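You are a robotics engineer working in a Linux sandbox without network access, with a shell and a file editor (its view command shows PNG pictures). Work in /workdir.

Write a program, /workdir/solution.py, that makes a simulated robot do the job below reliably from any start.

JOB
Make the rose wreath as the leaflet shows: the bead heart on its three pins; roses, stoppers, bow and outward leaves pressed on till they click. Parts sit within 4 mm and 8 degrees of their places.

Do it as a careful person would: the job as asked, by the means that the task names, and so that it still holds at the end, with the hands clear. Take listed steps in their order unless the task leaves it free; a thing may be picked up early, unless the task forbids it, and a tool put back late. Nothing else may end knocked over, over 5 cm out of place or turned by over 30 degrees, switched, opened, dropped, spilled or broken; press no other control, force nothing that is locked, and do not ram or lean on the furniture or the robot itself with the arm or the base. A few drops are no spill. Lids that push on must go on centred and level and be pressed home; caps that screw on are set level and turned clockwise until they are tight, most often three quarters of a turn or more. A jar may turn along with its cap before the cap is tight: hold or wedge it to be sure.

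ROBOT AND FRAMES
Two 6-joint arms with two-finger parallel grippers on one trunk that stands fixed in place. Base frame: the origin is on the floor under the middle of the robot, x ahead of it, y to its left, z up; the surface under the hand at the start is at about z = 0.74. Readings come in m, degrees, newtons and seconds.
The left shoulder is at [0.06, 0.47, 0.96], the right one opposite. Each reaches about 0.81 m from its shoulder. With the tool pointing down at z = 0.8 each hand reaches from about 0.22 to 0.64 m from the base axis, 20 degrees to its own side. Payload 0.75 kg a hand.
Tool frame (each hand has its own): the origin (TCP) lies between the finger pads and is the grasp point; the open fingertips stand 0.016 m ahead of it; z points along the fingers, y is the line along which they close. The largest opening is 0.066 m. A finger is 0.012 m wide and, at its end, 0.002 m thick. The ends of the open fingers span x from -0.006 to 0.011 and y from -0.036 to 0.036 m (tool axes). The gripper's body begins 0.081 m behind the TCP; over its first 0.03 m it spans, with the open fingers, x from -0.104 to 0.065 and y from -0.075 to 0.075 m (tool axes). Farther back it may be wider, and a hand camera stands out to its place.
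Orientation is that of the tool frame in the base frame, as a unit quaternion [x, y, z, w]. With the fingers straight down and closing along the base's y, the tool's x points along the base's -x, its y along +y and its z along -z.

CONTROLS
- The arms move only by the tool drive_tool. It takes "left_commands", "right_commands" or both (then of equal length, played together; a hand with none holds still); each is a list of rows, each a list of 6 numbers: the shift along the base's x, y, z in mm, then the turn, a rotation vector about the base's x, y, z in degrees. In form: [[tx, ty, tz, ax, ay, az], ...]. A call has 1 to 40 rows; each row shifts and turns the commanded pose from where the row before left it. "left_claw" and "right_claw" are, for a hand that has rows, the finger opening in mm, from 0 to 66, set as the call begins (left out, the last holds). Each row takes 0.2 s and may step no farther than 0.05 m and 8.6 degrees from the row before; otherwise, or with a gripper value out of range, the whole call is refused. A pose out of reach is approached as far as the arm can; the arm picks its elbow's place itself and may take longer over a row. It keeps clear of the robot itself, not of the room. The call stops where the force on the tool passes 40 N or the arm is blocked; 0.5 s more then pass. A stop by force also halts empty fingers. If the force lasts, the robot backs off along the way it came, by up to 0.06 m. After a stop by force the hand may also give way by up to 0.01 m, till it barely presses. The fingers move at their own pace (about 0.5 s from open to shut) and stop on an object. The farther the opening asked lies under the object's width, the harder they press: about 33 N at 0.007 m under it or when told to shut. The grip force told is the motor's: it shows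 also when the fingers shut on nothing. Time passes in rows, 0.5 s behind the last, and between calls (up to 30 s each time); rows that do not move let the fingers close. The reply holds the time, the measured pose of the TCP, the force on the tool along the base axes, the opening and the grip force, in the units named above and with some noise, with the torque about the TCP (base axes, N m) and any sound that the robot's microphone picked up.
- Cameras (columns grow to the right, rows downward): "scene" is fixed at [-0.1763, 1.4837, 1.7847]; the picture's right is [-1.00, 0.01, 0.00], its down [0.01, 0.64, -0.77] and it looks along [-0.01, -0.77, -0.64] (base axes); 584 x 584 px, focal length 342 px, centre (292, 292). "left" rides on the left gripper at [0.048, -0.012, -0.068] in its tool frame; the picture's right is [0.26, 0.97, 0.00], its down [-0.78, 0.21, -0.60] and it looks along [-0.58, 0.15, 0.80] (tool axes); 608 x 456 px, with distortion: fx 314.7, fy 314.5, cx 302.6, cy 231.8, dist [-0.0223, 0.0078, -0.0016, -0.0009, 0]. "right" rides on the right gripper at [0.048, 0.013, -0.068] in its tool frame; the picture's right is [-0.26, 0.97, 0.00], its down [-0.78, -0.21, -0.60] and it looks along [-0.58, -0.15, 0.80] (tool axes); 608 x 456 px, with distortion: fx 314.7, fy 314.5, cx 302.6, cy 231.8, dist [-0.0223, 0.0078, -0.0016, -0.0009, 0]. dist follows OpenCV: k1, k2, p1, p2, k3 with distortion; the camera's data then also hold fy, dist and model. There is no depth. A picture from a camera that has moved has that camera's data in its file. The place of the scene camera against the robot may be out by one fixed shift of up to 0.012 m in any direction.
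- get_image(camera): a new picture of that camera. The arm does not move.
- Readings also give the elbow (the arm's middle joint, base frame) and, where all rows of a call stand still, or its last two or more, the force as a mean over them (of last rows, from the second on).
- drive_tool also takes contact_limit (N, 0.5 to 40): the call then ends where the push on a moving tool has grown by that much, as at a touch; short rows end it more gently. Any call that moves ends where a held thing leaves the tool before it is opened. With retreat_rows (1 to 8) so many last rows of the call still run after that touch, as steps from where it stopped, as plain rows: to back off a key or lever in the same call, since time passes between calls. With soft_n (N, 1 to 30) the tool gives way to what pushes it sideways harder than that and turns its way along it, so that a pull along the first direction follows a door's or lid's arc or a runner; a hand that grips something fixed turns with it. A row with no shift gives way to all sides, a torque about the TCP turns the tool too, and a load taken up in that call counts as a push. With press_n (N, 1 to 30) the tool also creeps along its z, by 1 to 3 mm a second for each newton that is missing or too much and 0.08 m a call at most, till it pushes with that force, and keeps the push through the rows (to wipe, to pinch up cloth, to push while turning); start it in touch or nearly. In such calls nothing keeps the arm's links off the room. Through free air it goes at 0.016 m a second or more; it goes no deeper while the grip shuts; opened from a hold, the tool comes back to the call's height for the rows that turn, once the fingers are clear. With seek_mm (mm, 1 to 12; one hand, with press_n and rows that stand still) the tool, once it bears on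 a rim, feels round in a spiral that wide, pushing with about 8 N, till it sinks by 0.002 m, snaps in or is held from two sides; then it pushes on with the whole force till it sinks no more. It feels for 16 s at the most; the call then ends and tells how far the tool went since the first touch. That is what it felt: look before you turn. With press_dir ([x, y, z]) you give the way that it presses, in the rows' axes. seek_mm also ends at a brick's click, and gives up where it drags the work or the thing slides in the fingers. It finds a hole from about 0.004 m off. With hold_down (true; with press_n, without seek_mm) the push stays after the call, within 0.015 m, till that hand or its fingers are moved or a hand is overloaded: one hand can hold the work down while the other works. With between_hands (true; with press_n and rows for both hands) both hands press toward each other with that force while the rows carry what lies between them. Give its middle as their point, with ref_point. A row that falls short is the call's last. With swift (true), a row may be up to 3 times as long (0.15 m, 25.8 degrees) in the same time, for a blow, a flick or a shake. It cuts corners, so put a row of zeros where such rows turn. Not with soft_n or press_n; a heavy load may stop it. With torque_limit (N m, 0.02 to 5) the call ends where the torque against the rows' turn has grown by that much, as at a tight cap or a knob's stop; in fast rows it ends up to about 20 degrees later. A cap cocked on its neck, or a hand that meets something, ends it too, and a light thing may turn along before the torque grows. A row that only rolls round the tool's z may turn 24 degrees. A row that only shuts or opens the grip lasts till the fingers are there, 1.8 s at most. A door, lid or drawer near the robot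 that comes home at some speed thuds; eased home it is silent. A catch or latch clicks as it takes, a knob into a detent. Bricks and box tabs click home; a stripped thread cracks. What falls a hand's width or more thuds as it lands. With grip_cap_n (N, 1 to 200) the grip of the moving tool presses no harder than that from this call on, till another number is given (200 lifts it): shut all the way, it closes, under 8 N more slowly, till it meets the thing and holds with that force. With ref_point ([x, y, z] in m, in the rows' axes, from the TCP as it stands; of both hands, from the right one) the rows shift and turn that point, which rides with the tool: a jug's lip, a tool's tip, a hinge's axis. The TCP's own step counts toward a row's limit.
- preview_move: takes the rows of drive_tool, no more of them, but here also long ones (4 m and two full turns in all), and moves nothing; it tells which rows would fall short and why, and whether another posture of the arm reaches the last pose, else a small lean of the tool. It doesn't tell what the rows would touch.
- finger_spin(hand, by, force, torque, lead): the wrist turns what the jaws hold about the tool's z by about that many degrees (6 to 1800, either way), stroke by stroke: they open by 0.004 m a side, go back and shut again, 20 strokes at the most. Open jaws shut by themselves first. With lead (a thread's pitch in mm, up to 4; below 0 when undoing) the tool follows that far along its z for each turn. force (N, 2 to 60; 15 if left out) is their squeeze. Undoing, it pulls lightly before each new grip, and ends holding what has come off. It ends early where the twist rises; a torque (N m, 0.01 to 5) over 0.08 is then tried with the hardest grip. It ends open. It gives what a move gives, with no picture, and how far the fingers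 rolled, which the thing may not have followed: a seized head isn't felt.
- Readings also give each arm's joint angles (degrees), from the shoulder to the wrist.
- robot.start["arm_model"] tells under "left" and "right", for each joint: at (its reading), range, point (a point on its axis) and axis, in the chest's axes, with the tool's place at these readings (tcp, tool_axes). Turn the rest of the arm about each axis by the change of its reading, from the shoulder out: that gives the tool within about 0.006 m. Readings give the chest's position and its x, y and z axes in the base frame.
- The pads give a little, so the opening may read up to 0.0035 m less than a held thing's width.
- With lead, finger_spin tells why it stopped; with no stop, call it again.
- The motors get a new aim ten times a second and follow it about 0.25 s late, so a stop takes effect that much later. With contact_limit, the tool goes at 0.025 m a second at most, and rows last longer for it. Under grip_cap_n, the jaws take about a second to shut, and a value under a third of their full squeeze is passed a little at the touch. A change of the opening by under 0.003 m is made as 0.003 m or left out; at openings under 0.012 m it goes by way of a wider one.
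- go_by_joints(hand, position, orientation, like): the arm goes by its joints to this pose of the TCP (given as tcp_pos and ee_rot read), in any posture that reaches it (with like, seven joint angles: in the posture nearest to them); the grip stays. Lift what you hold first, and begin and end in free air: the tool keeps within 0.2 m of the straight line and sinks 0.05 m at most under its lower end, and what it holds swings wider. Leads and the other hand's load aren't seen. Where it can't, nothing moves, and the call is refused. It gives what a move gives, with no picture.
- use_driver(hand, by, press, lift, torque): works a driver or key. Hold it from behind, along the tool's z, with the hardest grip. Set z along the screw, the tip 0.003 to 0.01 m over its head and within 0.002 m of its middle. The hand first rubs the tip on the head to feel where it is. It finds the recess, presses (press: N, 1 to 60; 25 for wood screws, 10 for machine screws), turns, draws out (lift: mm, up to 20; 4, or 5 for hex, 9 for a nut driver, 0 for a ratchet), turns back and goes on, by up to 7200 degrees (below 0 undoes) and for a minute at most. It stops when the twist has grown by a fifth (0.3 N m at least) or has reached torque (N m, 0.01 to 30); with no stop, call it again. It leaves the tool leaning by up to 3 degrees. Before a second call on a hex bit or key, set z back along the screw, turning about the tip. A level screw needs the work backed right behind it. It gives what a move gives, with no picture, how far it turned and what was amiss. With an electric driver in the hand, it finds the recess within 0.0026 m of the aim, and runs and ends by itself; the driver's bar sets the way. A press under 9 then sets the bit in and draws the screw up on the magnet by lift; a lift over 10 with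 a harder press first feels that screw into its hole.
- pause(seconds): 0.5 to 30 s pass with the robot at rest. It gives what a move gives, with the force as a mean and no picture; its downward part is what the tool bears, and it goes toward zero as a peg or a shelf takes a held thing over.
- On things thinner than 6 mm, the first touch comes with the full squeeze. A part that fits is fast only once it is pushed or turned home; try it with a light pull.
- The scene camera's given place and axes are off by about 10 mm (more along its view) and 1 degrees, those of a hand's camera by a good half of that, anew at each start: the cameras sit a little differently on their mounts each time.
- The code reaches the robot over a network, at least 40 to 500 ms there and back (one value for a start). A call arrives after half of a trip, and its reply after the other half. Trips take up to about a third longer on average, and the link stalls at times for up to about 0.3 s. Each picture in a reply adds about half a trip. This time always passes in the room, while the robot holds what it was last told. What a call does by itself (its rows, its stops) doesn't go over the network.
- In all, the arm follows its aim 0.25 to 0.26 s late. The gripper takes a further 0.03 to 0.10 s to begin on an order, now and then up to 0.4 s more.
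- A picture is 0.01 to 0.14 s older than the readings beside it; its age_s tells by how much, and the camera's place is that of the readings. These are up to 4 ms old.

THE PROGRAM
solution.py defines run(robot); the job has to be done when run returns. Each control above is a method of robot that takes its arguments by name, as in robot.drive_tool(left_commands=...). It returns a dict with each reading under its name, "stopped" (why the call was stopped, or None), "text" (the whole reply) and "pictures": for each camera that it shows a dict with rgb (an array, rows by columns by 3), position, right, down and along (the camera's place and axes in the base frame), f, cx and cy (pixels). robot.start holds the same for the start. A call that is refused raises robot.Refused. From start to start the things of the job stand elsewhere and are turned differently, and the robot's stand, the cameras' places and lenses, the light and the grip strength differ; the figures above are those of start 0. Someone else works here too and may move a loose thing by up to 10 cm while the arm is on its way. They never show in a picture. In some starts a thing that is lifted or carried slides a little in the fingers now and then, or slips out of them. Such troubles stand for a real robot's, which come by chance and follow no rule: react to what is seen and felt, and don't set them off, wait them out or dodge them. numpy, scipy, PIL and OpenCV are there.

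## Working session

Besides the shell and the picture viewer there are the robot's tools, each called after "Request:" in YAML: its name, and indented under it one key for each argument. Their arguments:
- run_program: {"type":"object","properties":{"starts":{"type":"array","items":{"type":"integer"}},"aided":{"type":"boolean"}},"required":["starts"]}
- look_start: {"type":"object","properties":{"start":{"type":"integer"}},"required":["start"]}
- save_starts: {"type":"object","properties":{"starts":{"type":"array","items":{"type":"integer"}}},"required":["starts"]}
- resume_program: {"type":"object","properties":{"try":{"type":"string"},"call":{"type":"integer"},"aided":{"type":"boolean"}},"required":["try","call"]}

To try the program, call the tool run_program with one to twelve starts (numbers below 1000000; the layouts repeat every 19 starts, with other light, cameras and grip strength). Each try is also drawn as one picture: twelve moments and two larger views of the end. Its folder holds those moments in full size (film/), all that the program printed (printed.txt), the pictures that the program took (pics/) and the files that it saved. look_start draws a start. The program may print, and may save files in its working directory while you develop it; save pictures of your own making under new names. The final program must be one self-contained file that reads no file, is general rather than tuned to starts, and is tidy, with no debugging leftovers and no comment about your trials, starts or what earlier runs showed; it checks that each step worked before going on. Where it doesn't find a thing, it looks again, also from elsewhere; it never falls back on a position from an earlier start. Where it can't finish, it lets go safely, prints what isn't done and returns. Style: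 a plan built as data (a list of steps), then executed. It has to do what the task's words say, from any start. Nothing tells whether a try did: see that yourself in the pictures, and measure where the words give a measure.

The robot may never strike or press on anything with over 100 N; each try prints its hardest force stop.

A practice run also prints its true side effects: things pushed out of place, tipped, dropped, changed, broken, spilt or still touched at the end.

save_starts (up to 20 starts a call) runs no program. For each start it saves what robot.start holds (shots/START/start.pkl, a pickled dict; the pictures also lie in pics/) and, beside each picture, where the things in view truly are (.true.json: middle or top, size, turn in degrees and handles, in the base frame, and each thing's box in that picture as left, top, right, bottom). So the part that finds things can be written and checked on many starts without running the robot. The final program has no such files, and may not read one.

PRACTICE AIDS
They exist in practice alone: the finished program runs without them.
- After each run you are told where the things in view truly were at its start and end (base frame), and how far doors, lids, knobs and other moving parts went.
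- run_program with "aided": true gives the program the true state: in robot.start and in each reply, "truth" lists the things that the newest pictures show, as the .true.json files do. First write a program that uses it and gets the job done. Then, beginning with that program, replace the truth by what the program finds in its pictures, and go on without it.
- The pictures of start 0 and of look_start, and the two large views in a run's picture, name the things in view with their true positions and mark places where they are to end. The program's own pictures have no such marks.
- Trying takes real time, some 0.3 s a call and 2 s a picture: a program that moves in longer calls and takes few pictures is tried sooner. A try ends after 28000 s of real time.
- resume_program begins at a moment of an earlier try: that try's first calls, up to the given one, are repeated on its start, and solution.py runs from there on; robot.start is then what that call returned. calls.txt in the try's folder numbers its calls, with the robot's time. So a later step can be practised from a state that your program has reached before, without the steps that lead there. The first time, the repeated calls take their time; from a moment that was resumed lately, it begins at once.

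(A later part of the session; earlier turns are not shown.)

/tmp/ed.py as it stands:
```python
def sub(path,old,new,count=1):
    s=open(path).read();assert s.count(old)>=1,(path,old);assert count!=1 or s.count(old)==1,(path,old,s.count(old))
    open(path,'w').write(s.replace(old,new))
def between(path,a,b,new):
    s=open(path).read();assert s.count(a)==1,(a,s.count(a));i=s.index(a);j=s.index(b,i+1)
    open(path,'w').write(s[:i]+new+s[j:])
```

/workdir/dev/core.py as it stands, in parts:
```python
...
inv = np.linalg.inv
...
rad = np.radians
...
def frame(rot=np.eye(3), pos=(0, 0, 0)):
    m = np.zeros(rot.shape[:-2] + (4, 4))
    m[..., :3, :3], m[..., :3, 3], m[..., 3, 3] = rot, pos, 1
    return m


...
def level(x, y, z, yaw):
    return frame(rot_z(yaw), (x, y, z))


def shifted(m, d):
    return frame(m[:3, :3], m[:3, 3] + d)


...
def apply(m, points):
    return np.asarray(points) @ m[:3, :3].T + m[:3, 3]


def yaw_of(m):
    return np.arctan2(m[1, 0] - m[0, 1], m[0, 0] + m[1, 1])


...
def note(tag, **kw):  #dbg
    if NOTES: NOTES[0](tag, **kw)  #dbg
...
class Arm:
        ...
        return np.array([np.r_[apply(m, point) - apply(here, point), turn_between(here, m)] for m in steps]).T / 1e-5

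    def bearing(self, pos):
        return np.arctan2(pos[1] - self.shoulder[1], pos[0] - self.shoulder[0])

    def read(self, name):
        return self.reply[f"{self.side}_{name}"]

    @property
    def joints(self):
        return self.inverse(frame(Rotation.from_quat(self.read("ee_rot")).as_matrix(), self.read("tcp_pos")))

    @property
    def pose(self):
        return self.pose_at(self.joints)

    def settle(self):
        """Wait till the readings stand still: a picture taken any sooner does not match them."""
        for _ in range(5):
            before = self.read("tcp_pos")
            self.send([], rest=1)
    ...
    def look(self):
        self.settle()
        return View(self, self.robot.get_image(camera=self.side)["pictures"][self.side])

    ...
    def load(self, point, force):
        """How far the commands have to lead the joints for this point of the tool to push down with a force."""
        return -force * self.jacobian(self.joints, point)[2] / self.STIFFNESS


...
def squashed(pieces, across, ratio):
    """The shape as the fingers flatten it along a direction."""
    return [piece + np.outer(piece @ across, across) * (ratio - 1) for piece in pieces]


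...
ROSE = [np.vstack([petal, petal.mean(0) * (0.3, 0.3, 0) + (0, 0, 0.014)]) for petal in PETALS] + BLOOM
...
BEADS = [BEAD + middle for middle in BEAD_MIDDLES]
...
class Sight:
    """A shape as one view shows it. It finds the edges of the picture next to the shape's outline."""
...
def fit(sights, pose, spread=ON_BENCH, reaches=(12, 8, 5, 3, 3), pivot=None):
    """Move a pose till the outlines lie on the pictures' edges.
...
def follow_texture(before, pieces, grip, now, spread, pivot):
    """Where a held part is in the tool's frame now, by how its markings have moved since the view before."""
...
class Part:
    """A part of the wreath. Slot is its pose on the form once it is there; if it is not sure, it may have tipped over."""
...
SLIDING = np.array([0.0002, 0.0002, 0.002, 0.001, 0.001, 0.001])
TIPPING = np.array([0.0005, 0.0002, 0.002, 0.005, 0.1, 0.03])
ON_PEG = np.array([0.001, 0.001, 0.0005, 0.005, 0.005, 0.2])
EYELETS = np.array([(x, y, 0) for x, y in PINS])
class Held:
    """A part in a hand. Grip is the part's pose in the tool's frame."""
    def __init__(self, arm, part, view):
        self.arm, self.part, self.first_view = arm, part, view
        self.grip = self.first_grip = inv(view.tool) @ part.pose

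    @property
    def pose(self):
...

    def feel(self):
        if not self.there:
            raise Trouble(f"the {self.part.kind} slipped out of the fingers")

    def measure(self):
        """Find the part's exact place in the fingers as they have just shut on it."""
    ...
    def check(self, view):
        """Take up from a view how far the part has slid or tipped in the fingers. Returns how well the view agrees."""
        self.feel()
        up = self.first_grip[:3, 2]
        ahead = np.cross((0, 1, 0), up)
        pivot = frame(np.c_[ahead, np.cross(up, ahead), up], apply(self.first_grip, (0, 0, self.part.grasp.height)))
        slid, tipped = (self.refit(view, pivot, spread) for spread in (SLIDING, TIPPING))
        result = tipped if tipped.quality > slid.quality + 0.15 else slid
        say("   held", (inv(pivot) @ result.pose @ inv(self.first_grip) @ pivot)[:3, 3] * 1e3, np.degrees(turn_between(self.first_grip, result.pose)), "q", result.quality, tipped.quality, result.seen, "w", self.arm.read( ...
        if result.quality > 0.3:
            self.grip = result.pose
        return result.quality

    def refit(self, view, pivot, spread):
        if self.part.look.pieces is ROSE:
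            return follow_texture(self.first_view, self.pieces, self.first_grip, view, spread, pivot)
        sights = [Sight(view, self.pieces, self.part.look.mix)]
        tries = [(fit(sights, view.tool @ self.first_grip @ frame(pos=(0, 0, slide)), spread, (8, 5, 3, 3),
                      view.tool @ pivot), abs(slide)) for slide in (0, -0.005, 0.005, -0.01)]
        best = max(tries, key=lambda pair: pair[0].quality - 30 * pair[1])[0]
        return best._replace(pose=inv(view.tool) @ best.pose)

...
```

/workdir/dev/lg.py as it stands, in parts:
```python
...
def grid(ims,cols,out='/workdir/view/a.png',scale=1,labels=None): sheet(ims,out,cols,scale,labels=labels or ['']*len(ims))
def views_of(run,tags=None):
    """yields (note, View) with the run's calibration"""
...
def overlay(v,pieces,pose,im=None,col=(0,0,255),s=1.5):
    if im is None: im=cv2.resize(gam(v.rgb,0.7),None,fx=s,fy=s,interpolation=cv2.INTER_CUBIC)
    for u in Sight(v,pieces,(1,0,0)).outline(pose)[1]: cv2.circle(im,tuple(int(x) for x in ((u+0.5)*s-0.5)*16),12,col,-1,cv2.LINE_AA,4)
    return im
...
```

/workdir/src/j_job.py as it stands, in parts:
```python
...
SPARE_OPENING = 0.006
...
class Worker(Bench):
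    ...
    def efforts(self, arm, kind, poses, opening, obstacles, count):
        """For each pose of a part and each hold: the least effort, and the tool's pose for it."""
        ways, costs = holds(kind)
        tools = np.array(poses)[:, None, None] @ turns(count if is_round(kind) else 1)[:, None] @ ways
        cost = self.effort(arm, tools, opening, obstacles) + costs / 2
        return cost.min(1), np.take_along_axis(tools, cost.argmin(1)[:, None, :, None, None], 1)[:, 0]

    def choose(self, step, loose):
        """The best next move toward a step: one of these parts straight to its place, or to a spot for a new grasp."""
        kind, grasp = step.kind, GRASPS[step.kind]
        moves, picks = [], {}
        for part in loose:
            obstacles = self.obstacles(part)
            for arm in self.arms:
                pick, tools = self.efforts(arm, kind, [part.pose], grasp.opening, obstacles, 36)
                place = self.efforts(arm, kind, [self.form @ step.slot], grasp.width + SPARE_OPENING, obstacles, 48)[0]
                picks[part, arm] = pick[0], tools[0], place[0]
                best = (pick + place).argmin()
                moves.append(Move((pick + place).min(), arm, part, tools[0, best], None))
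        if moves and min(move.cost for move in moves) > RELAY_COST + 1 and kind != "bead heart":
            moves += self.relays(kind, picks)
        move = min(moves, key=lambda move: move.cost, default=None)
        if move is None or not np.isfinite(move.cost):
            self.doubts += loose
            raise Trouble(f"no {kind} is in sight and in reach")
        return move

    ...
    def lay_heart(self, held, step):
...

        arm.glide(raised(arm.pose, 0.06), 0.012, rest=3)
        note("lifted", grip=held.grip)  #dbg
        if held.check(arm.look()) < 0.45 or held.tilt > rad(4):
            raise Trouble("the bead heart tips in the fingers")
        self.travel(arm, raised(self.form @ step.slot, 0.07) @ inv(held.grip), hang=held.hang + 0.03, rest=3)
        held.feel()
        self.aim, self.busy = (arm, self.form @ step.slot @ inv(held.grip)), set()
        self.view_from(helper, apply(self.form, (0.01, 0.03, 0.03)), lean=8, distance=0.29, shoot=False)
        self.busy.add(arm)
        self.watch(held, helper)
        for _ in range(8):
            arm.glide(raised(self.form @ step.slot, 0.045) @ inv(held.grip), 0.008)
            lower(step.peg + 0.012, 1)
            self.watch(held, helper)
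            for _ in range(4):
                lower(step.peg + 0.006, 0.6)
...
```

```bash
cd /workdir && python3 - <<'E'
import sys;sys.path.insert(0,'/tmp')
from ed import *
J='src/j_job.py'
sub(J,'''        self.grip = self.first_grip = inv(view.tool) @ part.pose
''','''        self.grip = self.first_grip = inv(view.tool) @ part.pose
        self.roll_scores = []
''')
between(J,'''    @property
    def pieces(self):''','''    @property
    def hang''','''    @property
    def pieces(self):
        return self.flattened(self.grip)

''')
sub(J,'''    def feel(self):''','''    def flattened(self, grip):
        """The part's shape under the squeeze of the fingers, if it lies so in them."""
        pieces, ratio = self.part.look.pieces, (self.arm.read("grip_width") + 0.0009) / self.part.grasp.width
        return pieces if pieces is BEADS else squashed(pieces, grip[1, :3], min(ratio, 1))

    def feel(self):''')
sub(J,'''        slid, tipped = (self.refit(view, pivot, spread) for spread in (SLIDING, TIPPING))
''','''        start = self.first_grip if self.part.grasp.heading is None else self.rolled(view)
        slid, tipped = (self.refit(view, start, pivot, spread) for spread in (SLIDING, TIPPING))
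''')
between(J,'    def refit(self, view, pivot, spread):','        best = max(tries','''    def rolled(self, view):
        """The grip with the roll about the socket that suits all views best; the squeeze gives each roll its own look."""
        sight, scores = Sight(view, None, self.part.look.mix), []
        grip = shifted(self.first_grip, (0, -self.first_grip[1, 3], 0))
        for roll in ROLLS:
            start = grip @ level(0, 0, 0, roll)
            sight.pieces = self.flattened(start)
            scores.append(fit([sight], view.tool @ start, ROLLING, (8, 5, 3), view.tool @ frame(pos=grip[:3, 3])).quality)
        self.roll_scores.append(scores)
        weights = np.exp(np.mean(self.roll_scores, 0) / 0.02)
        return grip @ level(0, 0, 0, weights @ ROLLS / weights.sum())

    def refit(self, view, start, pivot, spread):
        if self.part.look.pieces is ROSE:
            return follow_texture(self.first_view, self.pieces, start, view, spread, pivot)
        sights = [Sight(view, self.flattened(start), self.part.look.mix)]
        tries = [(fit(sights, view.tool @ start @ frame(pos=(0, 0, slide)), spread, (8, 5, 3, 3), view.tool @ pivot), abs(slide))
                 for slide in (0, -0.005, 0.005, -0.01)]
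''')
sub(J,'ON_PEG = np','ROLLING = np.array([0.002, 0.0004, 0.0015, 0.001, 0.001, 0.0001])\nROLLS = rad(np.linspace(-13.5, 13.5, 19))\nON_PEG = np')
E
python3 dev/build.py; cat > /tmp/t2.py <<'E'
import sys;sys.path.insert(0,'dev')
from lg import *
import core;core.say=lambda *a:None
D=pickle.load(open('/tmp/D.pkl','rb'));E=[]
for r,h,s,C,l in D:
    kind=r[0];arm=s.arm;part=Part(kind,s.note['pose']);g0=inv(s.tool)@part.pose
    part.pose=s.tool@shifted(g0,(0,-g0[1,3],0))
    class A:
        pose=s.tool
        def read(self,n): return self.w
    a=A();a.w=s.opening;H=Held(a,part,s);H.measure()
    for v in C[-2:]: a.w=v.opening;a.pose=v.tool;q=H.check(v)
    E.append((kind=='bow',np.degrees(yaw_of(inv(g0)@H.grip))-r[3]-r[4],q,*((H.grip-C[-1].note['grip'])[:3,3]*1e3)))
E=np.array(E)
for b in(0,1): e=E[E[:,0]==b];print(b,np.sqrt((e[:,1]**2).mean()).round(2),np.sort(abs(e[:,1]))[-4:].round(1),e[:,2].mean().round(2),abs(e[:,3:]).max(0).round(1))
ims=[];labs=[]
for run in('019_start32','019_start22'):
    V,arms,form=views_of(run,('watch',))
    for v in V[:2]:
        ims.append(overlay(v,BEADS,v.note['tool']@v.note['grip'],s=1.0));labs.append(run)
grid(ims,2,labels=labs)
E
python3 /tmp/t2.py; grep -h -A5 '^bead heart \[' runs/019_start{32,22,25}/out.txt | grep 'held\|shut\|watch' | cut -c1-150
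```

```text
0 1.36 [2.5 2.6 2.8 4.5] 0.83 [0.3 1.7 0.9]
1 1.16 [1.2 1.8 1.9 2.1] 0.65 [1.7 1.4 5.3]
   shut [0.49, -0.17, 0.04] [0.25, 0.24, -0.17] 0.75 w 13.1 g 25.8 grip [41.29, 72.4, 28.94]
   held [0.06, -0.1, 0.37] [-0.01, -0.0, 0.03] q 0.72 0.73 297 w 13.1
   watch [-0.06, -0.05, -0.38] [-0.01, -0.0, 0.03] q 0.0 0
   shut [0.32, -0.42, -0.19] [-0.35, 0.06, 0.06] 0.79 w 13.1 g 25.9 grip [40.97, -72.98, 27.9]
   held [0.04, 0.04, -0.54] [-0.0, 0.01, 0.0] q 0.82 0.81 218 w 13.1
   watch [-0.46, -0.21, 0.53] [-0.3, 0.04, -0.09] q 0.77 656
   shut [1.21, -0.75, -0.03] [0.22, 0.26, -0.32] 0.73 w 13.0 g 33.2 grip [40.3, 72.67, 28.01]
   held [-0.01, -0.12, 0.62] [-0.02, -0.01, 0.04] q 0.67 0.68 291 w 13.0
   watch [-0.0, -0.05, -0.63] [-0.02, -0.01, 0.04] q 0.0 0
   shut [1.88, 0.25, -0.09] [-0.22, 0.07, 0.84] 0.78 w 13.0 g 32.8 grip [41.24, -73.03, 28.98]
   held [0.04, 0.06, -0.33] [0.0, 0.0, -0.0] q 0.79 0.79 230 w 13.0
   watch [-0.3, 0.57, 0.3] [-0.21, -0.59, 0.53] q 0.78 633
   shut [1.25, 0.37, 0.12] [-0.03, 0.27, 0.43] 0.86 w 13.0 g 33.3 grip [40.9, -72.53, 27.77]
   held [-0.04, -0.02, 0.13] [-0.0, 0.01, -0.0] q 0.8 0.82 231 w 13.0
   watch [0.61, 0.43, 0.51] [-0.07, -0.54, 0.25] q 0.8 616
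```

View /workdir/view/a.png

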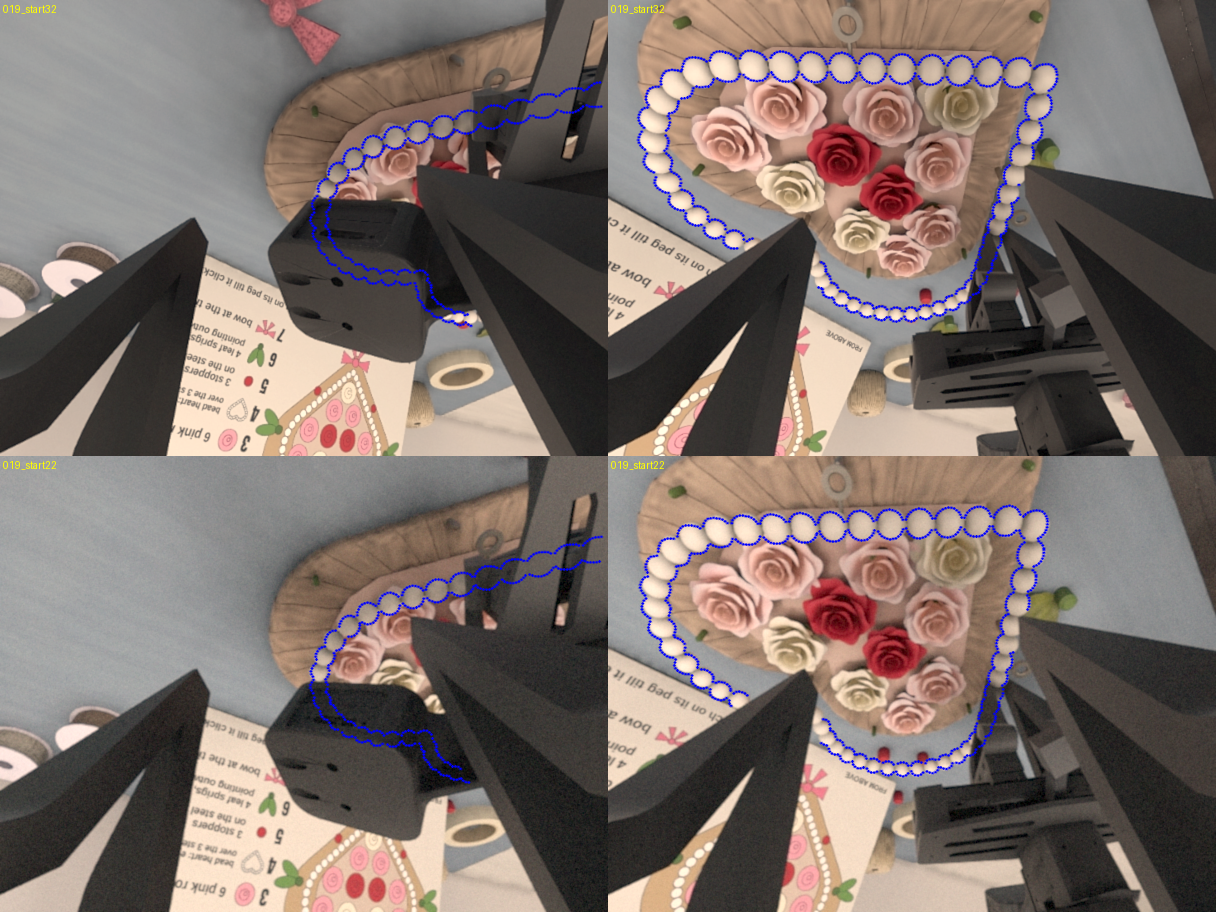

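```bash
cd /workdir && python3 - <<'E'
import sys;sys.path.insert(0,'/tmp')
from ed import *
J='src/j_job.py'
sub(J,'''                place = self.efforts(arm, kind, [self.form @ step.slot], grasp.width + SPARE_OPENING, obstacles, 48)[0]
''','''                place, ends = self.efforts(arm, kind, [self.form @ step.slot], grasp.width + SPARE_OPENING, obstacles, 48)
                if kind == "bead heart":  # the far side stays free for the other hand to watch from
                    place[(ends - self.form)[..., 1, 3] * arm.shoulder[1] < 0] = np.inf
''')
sub(J,'apply(self.form, (0.01, 0.03, 0.03))','apply(self.form, (0.01, 0.03 * np.sign(arm.shoulder[1]), 0.03))')
E
cat > dev/stops.py <<'E'
import sys;sys.path.insert(0,'/workdir/dev')
from lg import *
for f in sorted(glob.glob(f'/workdir/runs/{sys.argv[1]}*/log.pkl')):
    log=pickle.load(open(f,'rb'));tag=None
    for n,kw,r in log:
        if n=='note': tag=(kw['tag'],kw.get('kind'))
        if n=='drive_tool' and r['stopped']:
            s='left' if 'left_commands' in kw else 'right';R=Rotation.from_quat(r[s+'_ee_rot']).as_matrix()
            print(f.split('/')[-2][4:],r['n'],tag,s[0],len(kw[s+'_commands']),np.round(r[s+'_tcp_pos'],3),'z',R[:,2].round(2),'x',R[:,0].round(1),r['stopped'][11:125])
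E
python3 dev/stops.py 019 | cut -c1-290; grep -h 'EXAMINE\|righting\|^TEST' runs/019_start{22,23,24,29,36,37}/out.txt | sed 's/np.float64//g' | cut -c1-130
```

```text
start22 108 ('shut', 'stopper') l 12 [0.306 0.248 0.85 ] z [-0.81 -0.54  0.22] x [ 0.6 -0.8  0.1] row 11 (left hand): the force on the tool passed its limit at 48 N (the readings are from after the stop); the com
start22 217 ('shut', 'red rose') r 7 [ 0.302 -0.318  0.796] z [-0.65 -0.43 -0.63] x [-0.5 -0.4  0.8] row 4 (right hand): the force on the tool passed its limit at 46 N (the readings are from after the stop); the com
start23 116 ('shut', 'stopper') l 28 [0.29  0.252 0.85 ] z [ 0.09 -0.91  0.39] x [-1.  -0.   0.2] row 27 (left hand): the force on the tool passed its limit at 63 N (the readings are from after the stop); the com
start23 332 ('carried', 'cream rose') r 11 [0.466 0.031 0.899] z [ 0.29  0.12 -0.95] x [-0.9 -0.3 -0.3] row 11 (right hand): the arm was blocked; the commanded pose is now the measured one
start24 596 ('hover', 'bead heart') l 4 [0.31  0.501 0.758] z [ 0.09 -0.04 -1.  ] x [-0.8 -0.6 -0. ] row 1 (left hand): the force on the tool passed its limit at 50 N (the readings are from after the stop); the comm
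start24 906 ('examine', 'stopper') l 7 [0.326 0.249 0.776] z [-0.46  0.3  -0.84] x [-0.7  0.4  0.5] row 6 (left hand): the force on the tool passed its limit at 51 N (the readings are from after the stop); the comm
start24 908 ('examine', 'stopper') l 7 [0.33  0.248 0.774] z [-0.44  0.29 -0.85] x [-0.7  0.4  0.5] row 5 (left hand): the force on the tool passed its limit at 42 N (the readings are from after the stop); the comm
start24 950 ('examine', 'stopper') l 7 [0.326 0.25  0.773] z [-0.46  0.3  -0.84] x [-0.7  0.4  0.5] row 6 (left hand): the force on the tool passed its limit at 48 N (the readings are from after the stop); the comm
start24 952 ('examine', 'stopper') l 6 [0.327 0.248 0.771] z [-0.45  0.29 -0.84] x [-0.7  0.4  0.5] row 4 (left hand): the force on the tool passed its limit at 49 N (the readings are from after the stop); the comm
start36 513 ('hover', 'bead heart') l 3 [0.312 0.514 0.761] z [ 0.09 -0.07 -0.99] x [-0.8 -0.6 -0. ] row 2 (left hand): the force on the tool passed its limit at 48 N (the readings are from after the stop); the comm
TEST red rose 75 0 0.39
TEST cream rose 110 0.03 4.7
TEST stopper 90 0 7.85
EXAMINE red rose [468.0, -358.0] 3 tilt 62.0 score 0.62 call 207
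   righting 0.07 [(12.0), (50.0)] [[469.0, -359.0], [300.0, -311.0]]
EXAMINE red rose [295.24, -312.09] 3 tilt 0.0 score 0.58 call 229
TEST pink rose 110 0.03 2.85
TEST cream rose 60 0 0.27
TEST stopper 110 0.0 21.57
TEST red rose 110 0.03 3.64
EXAMINE red rose [218.0, -346.0] 3 tilt 62.0 score 0.6 call 225
   righting 2.07 [(30.0), (32.0)] [[221.0, -348.0], [593.0, -126.0]]
EXAMINE red rose [596.85, -124.9] 3 tilt 0.0 score 0.61 call 246
EXAMINE cream rose [320.0, -210.0] 3 tilt 62.0 score 0.67 call 359
   righting 0.62 [(24.0), (38.0)] [[320.0, -206.0], [296.0, -165.0]]
EXAMINE cream rose [292.33, -171.54] 3 tilt 0.0 score 0.59 call 380
EXAMINE pink rose [238.0, -192.0] 3 tilt 62.0 score 0.66 call 618
   righting 0.6 [(12.0), (50.0)] [[231.0, -191.0], [300.0, -231.0]]
EXAMINE pink rose [292.12, -235.84] 3 tilt 0.0 score 0.68 call 640
TEST pink rose 55 0 0.01
TEST cream rose 108 0.03 4.15
TEST stopper 50 0 0.0
EXAMINE pink rose [300.0, -130.0] 3 tilt 62.0 score 0.73 call 523
   righting 0.23 [(12.0), (50.0)] [[301.0, -129.0], [300.0, -231.0]]
EXAMINE pink rose [289.63, -236.84] 3 tilt 0.0 score 0.7 call 544
EXAMINE stopper [306.0, 252.0] 3 tilt 90.0 score 0.94 call 903
   righting 9.39 [(36.0), (54.0)] [[315.0, 249.0], [285.0, 228.0]]
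EXAMINE stopper [306.0, 254.0] 3 tilt 90.0 score 0.97 call 947
   righting 11.67 [(36.0), (54.0)] [[315.0, 249.0], [332.0, 217.0]]
EXAMINE stopper [306.0, 252.0] 3 tilt 90.0 score 0.89 call 1023
   righting 14.03 [(6.0), (6.0)] [[309.0, 248.0], [343.0, 207.0]]
EXAMINE stopper [341.11, 208.51] 3 tilt 90.0 score 0.78 call 1045
   righting 14.06 [(6.0), (6.0)] [[330.0, 206.0], [343.0, 207.0]]
EXAMINE stopper [342.82, 210.49] 3 tilt 90.0 score 0.85 call 1066
   righting 14.03 [(6.0), (6.0)] [[343.0, 203.0], [343.0, 207.0]]
EXAMINE stopper [342.23, 208.59] 3 tilt 90.0 score 0.87 call 1088
   righting 14.0 [(6.0), (6.0)] [[336.0, 216.0], [343.0, 207.0]]
EXAMINE stopper [342.63, 207.24] 3 tilt 90.0 score 0.85 call 1109
   righting 14.01 [(6.0), (6.0)] [[338.0, 212.0], [343.0, 207.0]]
EXAMINE stopper [342.49, 206.49] 3 tilt 90.0 score 0.89 call 1131
   righting 14.01 [(6.0), (6.0)] [[336.0, 217.0], [343.0, 207.0]]
EXAMINE stopper [341.36, 207.38] 3 tilt 90.0 score 0.83 call 1152
   righting 14.01 [(6.0), (6.0)] [[341.0, 206.0], [343.0, 207.0]]
EXAMINE stopper [343.03, 207.8] 3 tilt 90.0 score 0.83 call 1173
   righting 14.01 [(6.0), (6.0)] [[345.0, 203.0], [343.0, 207.0]]
EXAMINE stopper [343.33, 207.19] 3 tilt 90.0 score 0.87 call 1194
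   righting 14.0 [(6.0), (6.0)] [[334.0, 218.0], [343.0, 207.0]]
EXAMINE stopper [340.86, 208.59] 3 tilt 90.0 score 0.81 call 1215
   righting 14.0 [(6.0), (6.0)] [[341.0, 206.0], [343.0, 207.0]]
EXAMINE stopper [344.38, 206.77] 3 tilt 90.0 score 0.84 call 1236
   righting 18.6 [(12.0), (12.0)] [[354.0, 197.0], [292.0, 212.0]]
EXAMINE cream rose [540.0, -206.0] 3 tilt 180.0 score 0.7 call 310
   righting 8.11 [(48.0), (52.0)] [[562.0, -205.0], [358.0, -220.0]]
EXAMINE cream rose [350.68, -219.34] 3 tilt 62.0 score 0.67 call 333
   righting 7.87 [(12.0), (50.0)] [[361.0, -219.0], [364.0, -225.0]]
EXAMINE cream rose [353.18, -201.56] 3 tilt 0.0 score 0.7 call 354
EXAMINE pink rose [506.0, -316.0] 3 tilt 62.0 score 0.7 call 575
   righting 0.45 [(12.0), (50.0)] [[508.0, -319.0], [281.0, -228.0]]
EXAMINE pink rose [276.11, -236.47] 3 tilt 0.0 score 0.79 call 597
EXAMINE pink rose [252.0, -154.0] 3 tilt 0.0 score 0.78 call 437
EXAMINE pink rose [252.0, -154.0] 3 tilt 0.0 score 0.79 call 480
EXAMINE cream rose [660.0, -328.0] 3 tilt 62.0 score 0.52 call 295
   righting 0.01 [(24.0), (38.0)] [[663.0, -328.0], [363.0, -248.0]]
EXAMINE cream rose [358.32, -250.86] 3 tilt 0.0 score 0.59 call 317
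```

```bash
cd /workdir && wc -l src/*.py dev/rec.py dev/e8.py && cat src/a_base.py src/b_arm.py
```

```text
   86 src/a_base.py
  171 src/b_arm.py
  113 src/c_view.py
  119 src/d_calib.py
   75 src/e_shapes.py
  225 src/f_find.py
  141 src/g_room.py
  287 src/h_bench.py
  571 src/j_job.py
   30 src/p_plan.py
   29 dev/rec.py
   53 dev/e8.py
 1900 total
import contextlib
import functools
import itertools
from collections import Counter, namedtuple

import cv2
import numpy as np
from scipy.ndimage import map_coordinates
from scipy.optimize import least_squares
from scipy.spatial import ConvexHull
from scipy.spatial.transform import Rotation

TABLE = 0.74
HANDS = ("left", "right")
inv = np.linalg.inv
norm = np.linalg.norm
rad = np.radians


class Trouble(Exception):
    """A step did not go as planned."""


# ---------------------------------------------------------------- poses

def rot_about(axis, angle):
    i, j = (axis + 1) % 3, (axis + 2) % 3
    m = np.zeros(np.shape(angle) + (3, 3))
    m[..., axis, axis] = 1
    m[..., i, i] = m[..., j, j] = np.cos(angle)
    m[..., j, i], m[..., i, j] = np.sin(angle), -np.sin(angle)
    return m


rot_x, rot_y, rot_z = (functools.partial(rot_about, axis) for axis in range(3))


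def frame(rot=np.eye(3), pos=(0, 0, 0)):
    m = np.zeros(rot.shape[:-2] + (4, 4))
    m[..., :3, :3], m[..., :3, 3], m[..., 3, 3] = rot, pos, 1
    return m


def twist(v):
    """The pose with shift v[:3] and rotation vector v[3:]."""
    return frame(cv2.Rodrigues(np.array(v[3:6], float))[0], v[:3])


def turn_between(a, b):
    """Rotation vector, in base axes, that turns pose a into pose b."""
    return Rotation.from_matrix(b[:3, :3] @ a[:3, :3].T).as_rotvec()


def level(x, y, z, yaw):
    return frame(rot_z(yaw), (x, y, z))


def shifted(m, d):
    return frame(m[:3, :3], m[:3, 3] + d)


def raised(m, dz):
    return shifted(m, (0, 0, dz))


def apply(m, points):
    return np.asarray(points) @ m[:3, :3].T + m[:3, 3]


def yaw_of(m):
    return np.arctan2(m[1, 0] - m[0, 1], m[0, 0] + m[1, 1])


def tool_pose(pos, heading, lean, roll=0.0):
    """Fingers down, the camera looking along heading, the fingertips swung that way by lean and sideways by roll."""
    return frame(rot_z(heading) @ rot_y(np.pi - lean) @ rot_x(roll), pos)


def circle(radius, z=0.0, n=24):
    a = np.arange(n) * 2 * np.pi / n
    return np.c_[radius * np.cos(a), radius * np.sin(a), np.full(n, z)]
def say(*a):  #dbg
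    print(*[np.round(x, 2).tolist() if isinstance(x, (float, np.floating, np.ndarray)) else x for x in a])  #dbg
def note(tag, **kw):  #dbg
    if NOTES: NOTES[0](tag, **kw)  #dbg
NOTES = []  #dbg
# ---------------------------------------------------------------- arms

class Arm:
    """One arm: its kinematics, their calibration, and motion that allows for soft joints with friction.

    Joint vectors q are the motors' readings: pan, shoulder, elbow, roll, pitch, spin.
    Poses are true ones unless a name says otherwise."""

    UPPER, CRANK, FORE, HAND = np.hypot(0.3, 0.05955), np.arctan2(0.05955, 0.3), 0.3, 0.1997
    LOW, HIGH = rad([-170, -100, 22, -120, 7, -174]), rad([170, 70, 172, 120, 124, 174])
    PLAY = rad([0.21, 0.62, 0.42, 0.08, 0.04, 0.22])
    STIFFNESS = np.array([43, 265, 227, 10.4, 37, 10.4])
    LENS = {"left": (0.0475, -0.0126, -0.0678), "right": (0.0475, 0.0126, -0.0678)}

    def __init__(self, robot, side):
        self.robot, self.side, self.reply = robot, side, robot.start
        model = robot.start["arm_model"][side]
        self.shoulder = np.array(robot.start["chest position"]) + model["point"][1]
        told = frame(Rotation.from_matrix(np.transpose(model["tool_axes"])).as_matrix(), robot.start[side + "_tcp_pos"])
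        camera = camera_pose(robot.start["pictures"][side])
        self.told_mount = frame(told[:3, :3].T @ camera[:3, :3], self.LENS[side])
        self.camera_shift = (camera - told @ self.told_mount)[:3, 3]
        self.mat_colour = mat_colour(robot.start["pictures"][side]["rgb"])
        self.play, self.sent, self.sounds = np.zeros(6), self.joints, ""
        self.set_errors(np.zeros(18))

    def set_errors(self, errors):
        """Camera mount (6), joint zeros (6) and the place of the arm's foot (6)."""
        self.errors = errors
        self.mount = twist(np.r_[errors[:3], 0, 0, 0]) @ self.told_mount @ twist(np.r_[0, 0, 0, errors[3:6]])
        self.zeros = errors[6:12]
        self.foot = frame(pos=self.shoulder) @ twist(errors[12:]) @ frame(pos=-self.shoulder)

    def forward(self, q):
        """The pose that the motors tell at these joint angles."""
        upper = rot_z(q[..., 0]) @ rot_y(q[..., 1])
        fore = upper @ rot_y(q[..., 2])
        tool = fore @ rot_z(q[..., 3]) @ rot_y(q[..., 4]) @ rot_z(q[..., 5])
        reach = upper @ [np.sin(self.CRANK), 0, np.cos(self.CRANK)] * self.UPPER + fore[..., 2] * self.FORE
        return frame(tool, self.shoulder + reach + tool[..., 2] * self.HAND)

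    def inverse(self, m, least_bend=0.0):
        """Joint angles for a told pose or an array of them. Poses too far off are drawn in toward the shoulder."""
        x, y, z = np.moveaxis(m[..., :3, 3] - m[..., :3, 2] * self.HAND - self.shoulder, -1, 0)
        cosine = (x * x + y * y + z * z - self.UPPER ** 2 - self.FORE ** 2) / (2 * self.UPPER * self.FORE)
        bend = np.arccos(np.clip(cosine, -1, np.cos(least_bend)))
        pan = np.arctan2(y, x)
        slope = np.arctan2(np.hypot(x, y), z) + np.arctan2(self.UPPER * np.sin(bend), self.FORE + self.UPPER * np.cos(bend))
        along = np.stack([np.cos(pan) * np.sin(slope), np.sin(pan) * np.sin(slope), np.cos(slope)], -1)
        across = np.stack([-np.sin(pan), np.cos(pan), 0 * pan], -1)
        r = np.stack([np.cross(across, along), across, along], -2) @ m[..., :3, :3]
        return np.stack([pan, slope - bend - self.CRANK, bend + self.CRANK, np.arctan2(r[..., 1, 2], r[..., 0, 2]),
                         np.arccos(np.clip(r[..., 2, 2], -1, 1)), np.arctan2(r[..., 2, 1], -r[..., 2, 0])], -1)

    def pose_at(self, q):
        return self.foot @ self.forward(q + self.zeros)

    def joints_for(self, m):
        return self.inverse(inv(self.foot) @ m, self.LOW[2] - self.CRANK - 0.001) - self.zeros

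    def eased(self, m):
        """The pose, drawn in as far as it takes to keep the elbow well bent."""
        return self.foot @ self.forward(self.inverse(inv(self.foot) @ m, rad(26)))

    def margin(self, m):
        """How far the joints stay from their limits at this pose, in radians."""
        q = self.inverse(inv(self.foot) @ m) - self.zeros
        return np.minimum(q - self.LOW, self.HIGH - q).min(-1)

    def jacobian(self, q, point):
        """How a point that rides with the tool moves, and how the tool turns, with each joint."""
        here = self.pose_at(q)
        steps = [self.pose_at(q + d) for d in np.eye(6) * 1e-5]
        return np.array([np.r_[apply(m, point) - apply(here, point), turn_between(here, m)] for m in steps]).T / 1e-5

    def bearing(self, pos):
        return np.arctan2(pos[1] - self.shoulder[1], pos[0] - self.shoulder[0])

    def read(self, name):
        return self.reply[f"{self.side}_{name}"]

    @property
    def joints(self):
        return self.inverse(frame(Rotation.from_quat(self.read("ee_rot")).as_matrix(), self.read("tcp_pos")))

    @property
    def pose(self):
        return self.pose_at(self.joints)

    def settle(self):
        """Wait till the readings stand still: a picture taken any sooner does not match them."""
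        for _ in range(5):
            before = self.read("tcp_pos")
            self.send([], rest=1)
            if norm(np.subtract(self.read("tcp_pos"), before)) < 0.0004:
                break

    def look(self):
        self.settle()
        return View(self, self.robot.get_image(camera=self.side)["pictures"][self.side])

    def send(self, commands, rest=2, claw=None):
        """Command these joint angles row by row. Returns why the call was stopped, if it was."""
        rows, last = [], self.sent
        for q in commands:
            a, b = self.forward(last), self.forward(q)
            n = int(max(norm(b[:3, 3] - a[:3, 3]) / 0.045, norm(turn_between(a, b)) / rad(8), abs(q - last).max() / rad(12))) + 1
            poses = [self.forward(step) for step in np.linspace(last, q, n + 1)]
            rows += [np.r_[(b[:3, 3] - a[:3, 3]) * 1000, np.degrees(turn_between(a, b))].tolist() for a, b in zip(poses, poses[1:])]
            last = q
        rows += [[0.0] * 6] * rest
        self.sent = last
        options = {} if claw is None else {self.side + "_claw": float(min(claw, 0.066) * 1000)}
        for first in range(0, len(rows), 40):
            try:
                self.reply = self.robot.drive_tool(**{self.side + "_commands": rows[first:first + 40]}, **options)
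            except self.robot.Refused as refusal:
                self.sent = self.joints
                raise Trouble(f"a move was refused: {refusal}") from refusal
            self.sounds += str(self.reply.get("heard") or "")
            if self.reply["stopped"]:
                self.sent, self.play = self.joints, np.zeros(6)
                break
        return self.reply["stopped"]

    def follow(self, path, trust=1.0, **options):
        """Go through these joint angles, each joint led by its friction's play.

        Trust is how far the joints' readings tell where the last command lies: not at all while the tool presses."""
        at, commands = self.joints, []
        self.sent = self.sent + trust * (at + self.play - self.sent)
        for q in path:
            moves = abs(q - at) > rad(0.04)
            self.play, at = np.where(moves, np.sign(q - at) * self.PLAY, self.play), np.where(moves, q, at)
            commands.append(at + self.play)
        return self.send(commands, **options)

    def line(self, start, end, step):
        """Joint angles along a straight line between two poses."""
        q0, q1 = self.joints_for(start), self.joints_for(end)
        n = int(max(norm(end[:3, 3] - start[:3, 3]) / step, abs(q1 - q0).max() / rad(7))) + 1
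        return [self.joints_for(frame(self.pose_at(q0 + (q1 - q0) * t)[:3, :3], start[:3, 3] * (1 - t) + end[:3, 3] * t))
                for t in np.arange(1, n + 1) / n]

    def glide(self, pose, step=0.02, **options):
        return self.follow(self.line(self.pose, pose, step), **options)

    def steer(self, pose, point):
        """Joint angles that bring a point of the tool to where it is in this pose, with elbow and roll left alone."""
        q, used = self.joints, [0, 1, 4, 5]
        for _ in range(2):
            here = self.pose_at(q)
            miss = np.r_[apply(pose, point) - apply(here, point), turn_between(here, pose)[2]]
            q[used] += np.linalg.solve(self.jacobian(q, point)[np.ix_([0, 1, 2, 5], used)], miss)
        return q

    def nudge(self, pose, point, **options):
        q = self.steer(pose, point)
        rows = int(norm(apply(pose, point) - apply(self.pose, point)) / 0.005) + 1
        return self.follow(np.linspace(self.joints, q, rows + 1)[1:], **options)

    def relax(self):
        """Take the command back to where the joints stand."""
        self.send([self.joints], rest=1)
        self.play = np.zeros(6)

    def load(self, point, force):
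        """How far the commands have to lead the joints for this point of the tool to push down with a force."""
        return -force * self.jacobian(self.joints, point)[2] / self.STIFFNESS
```

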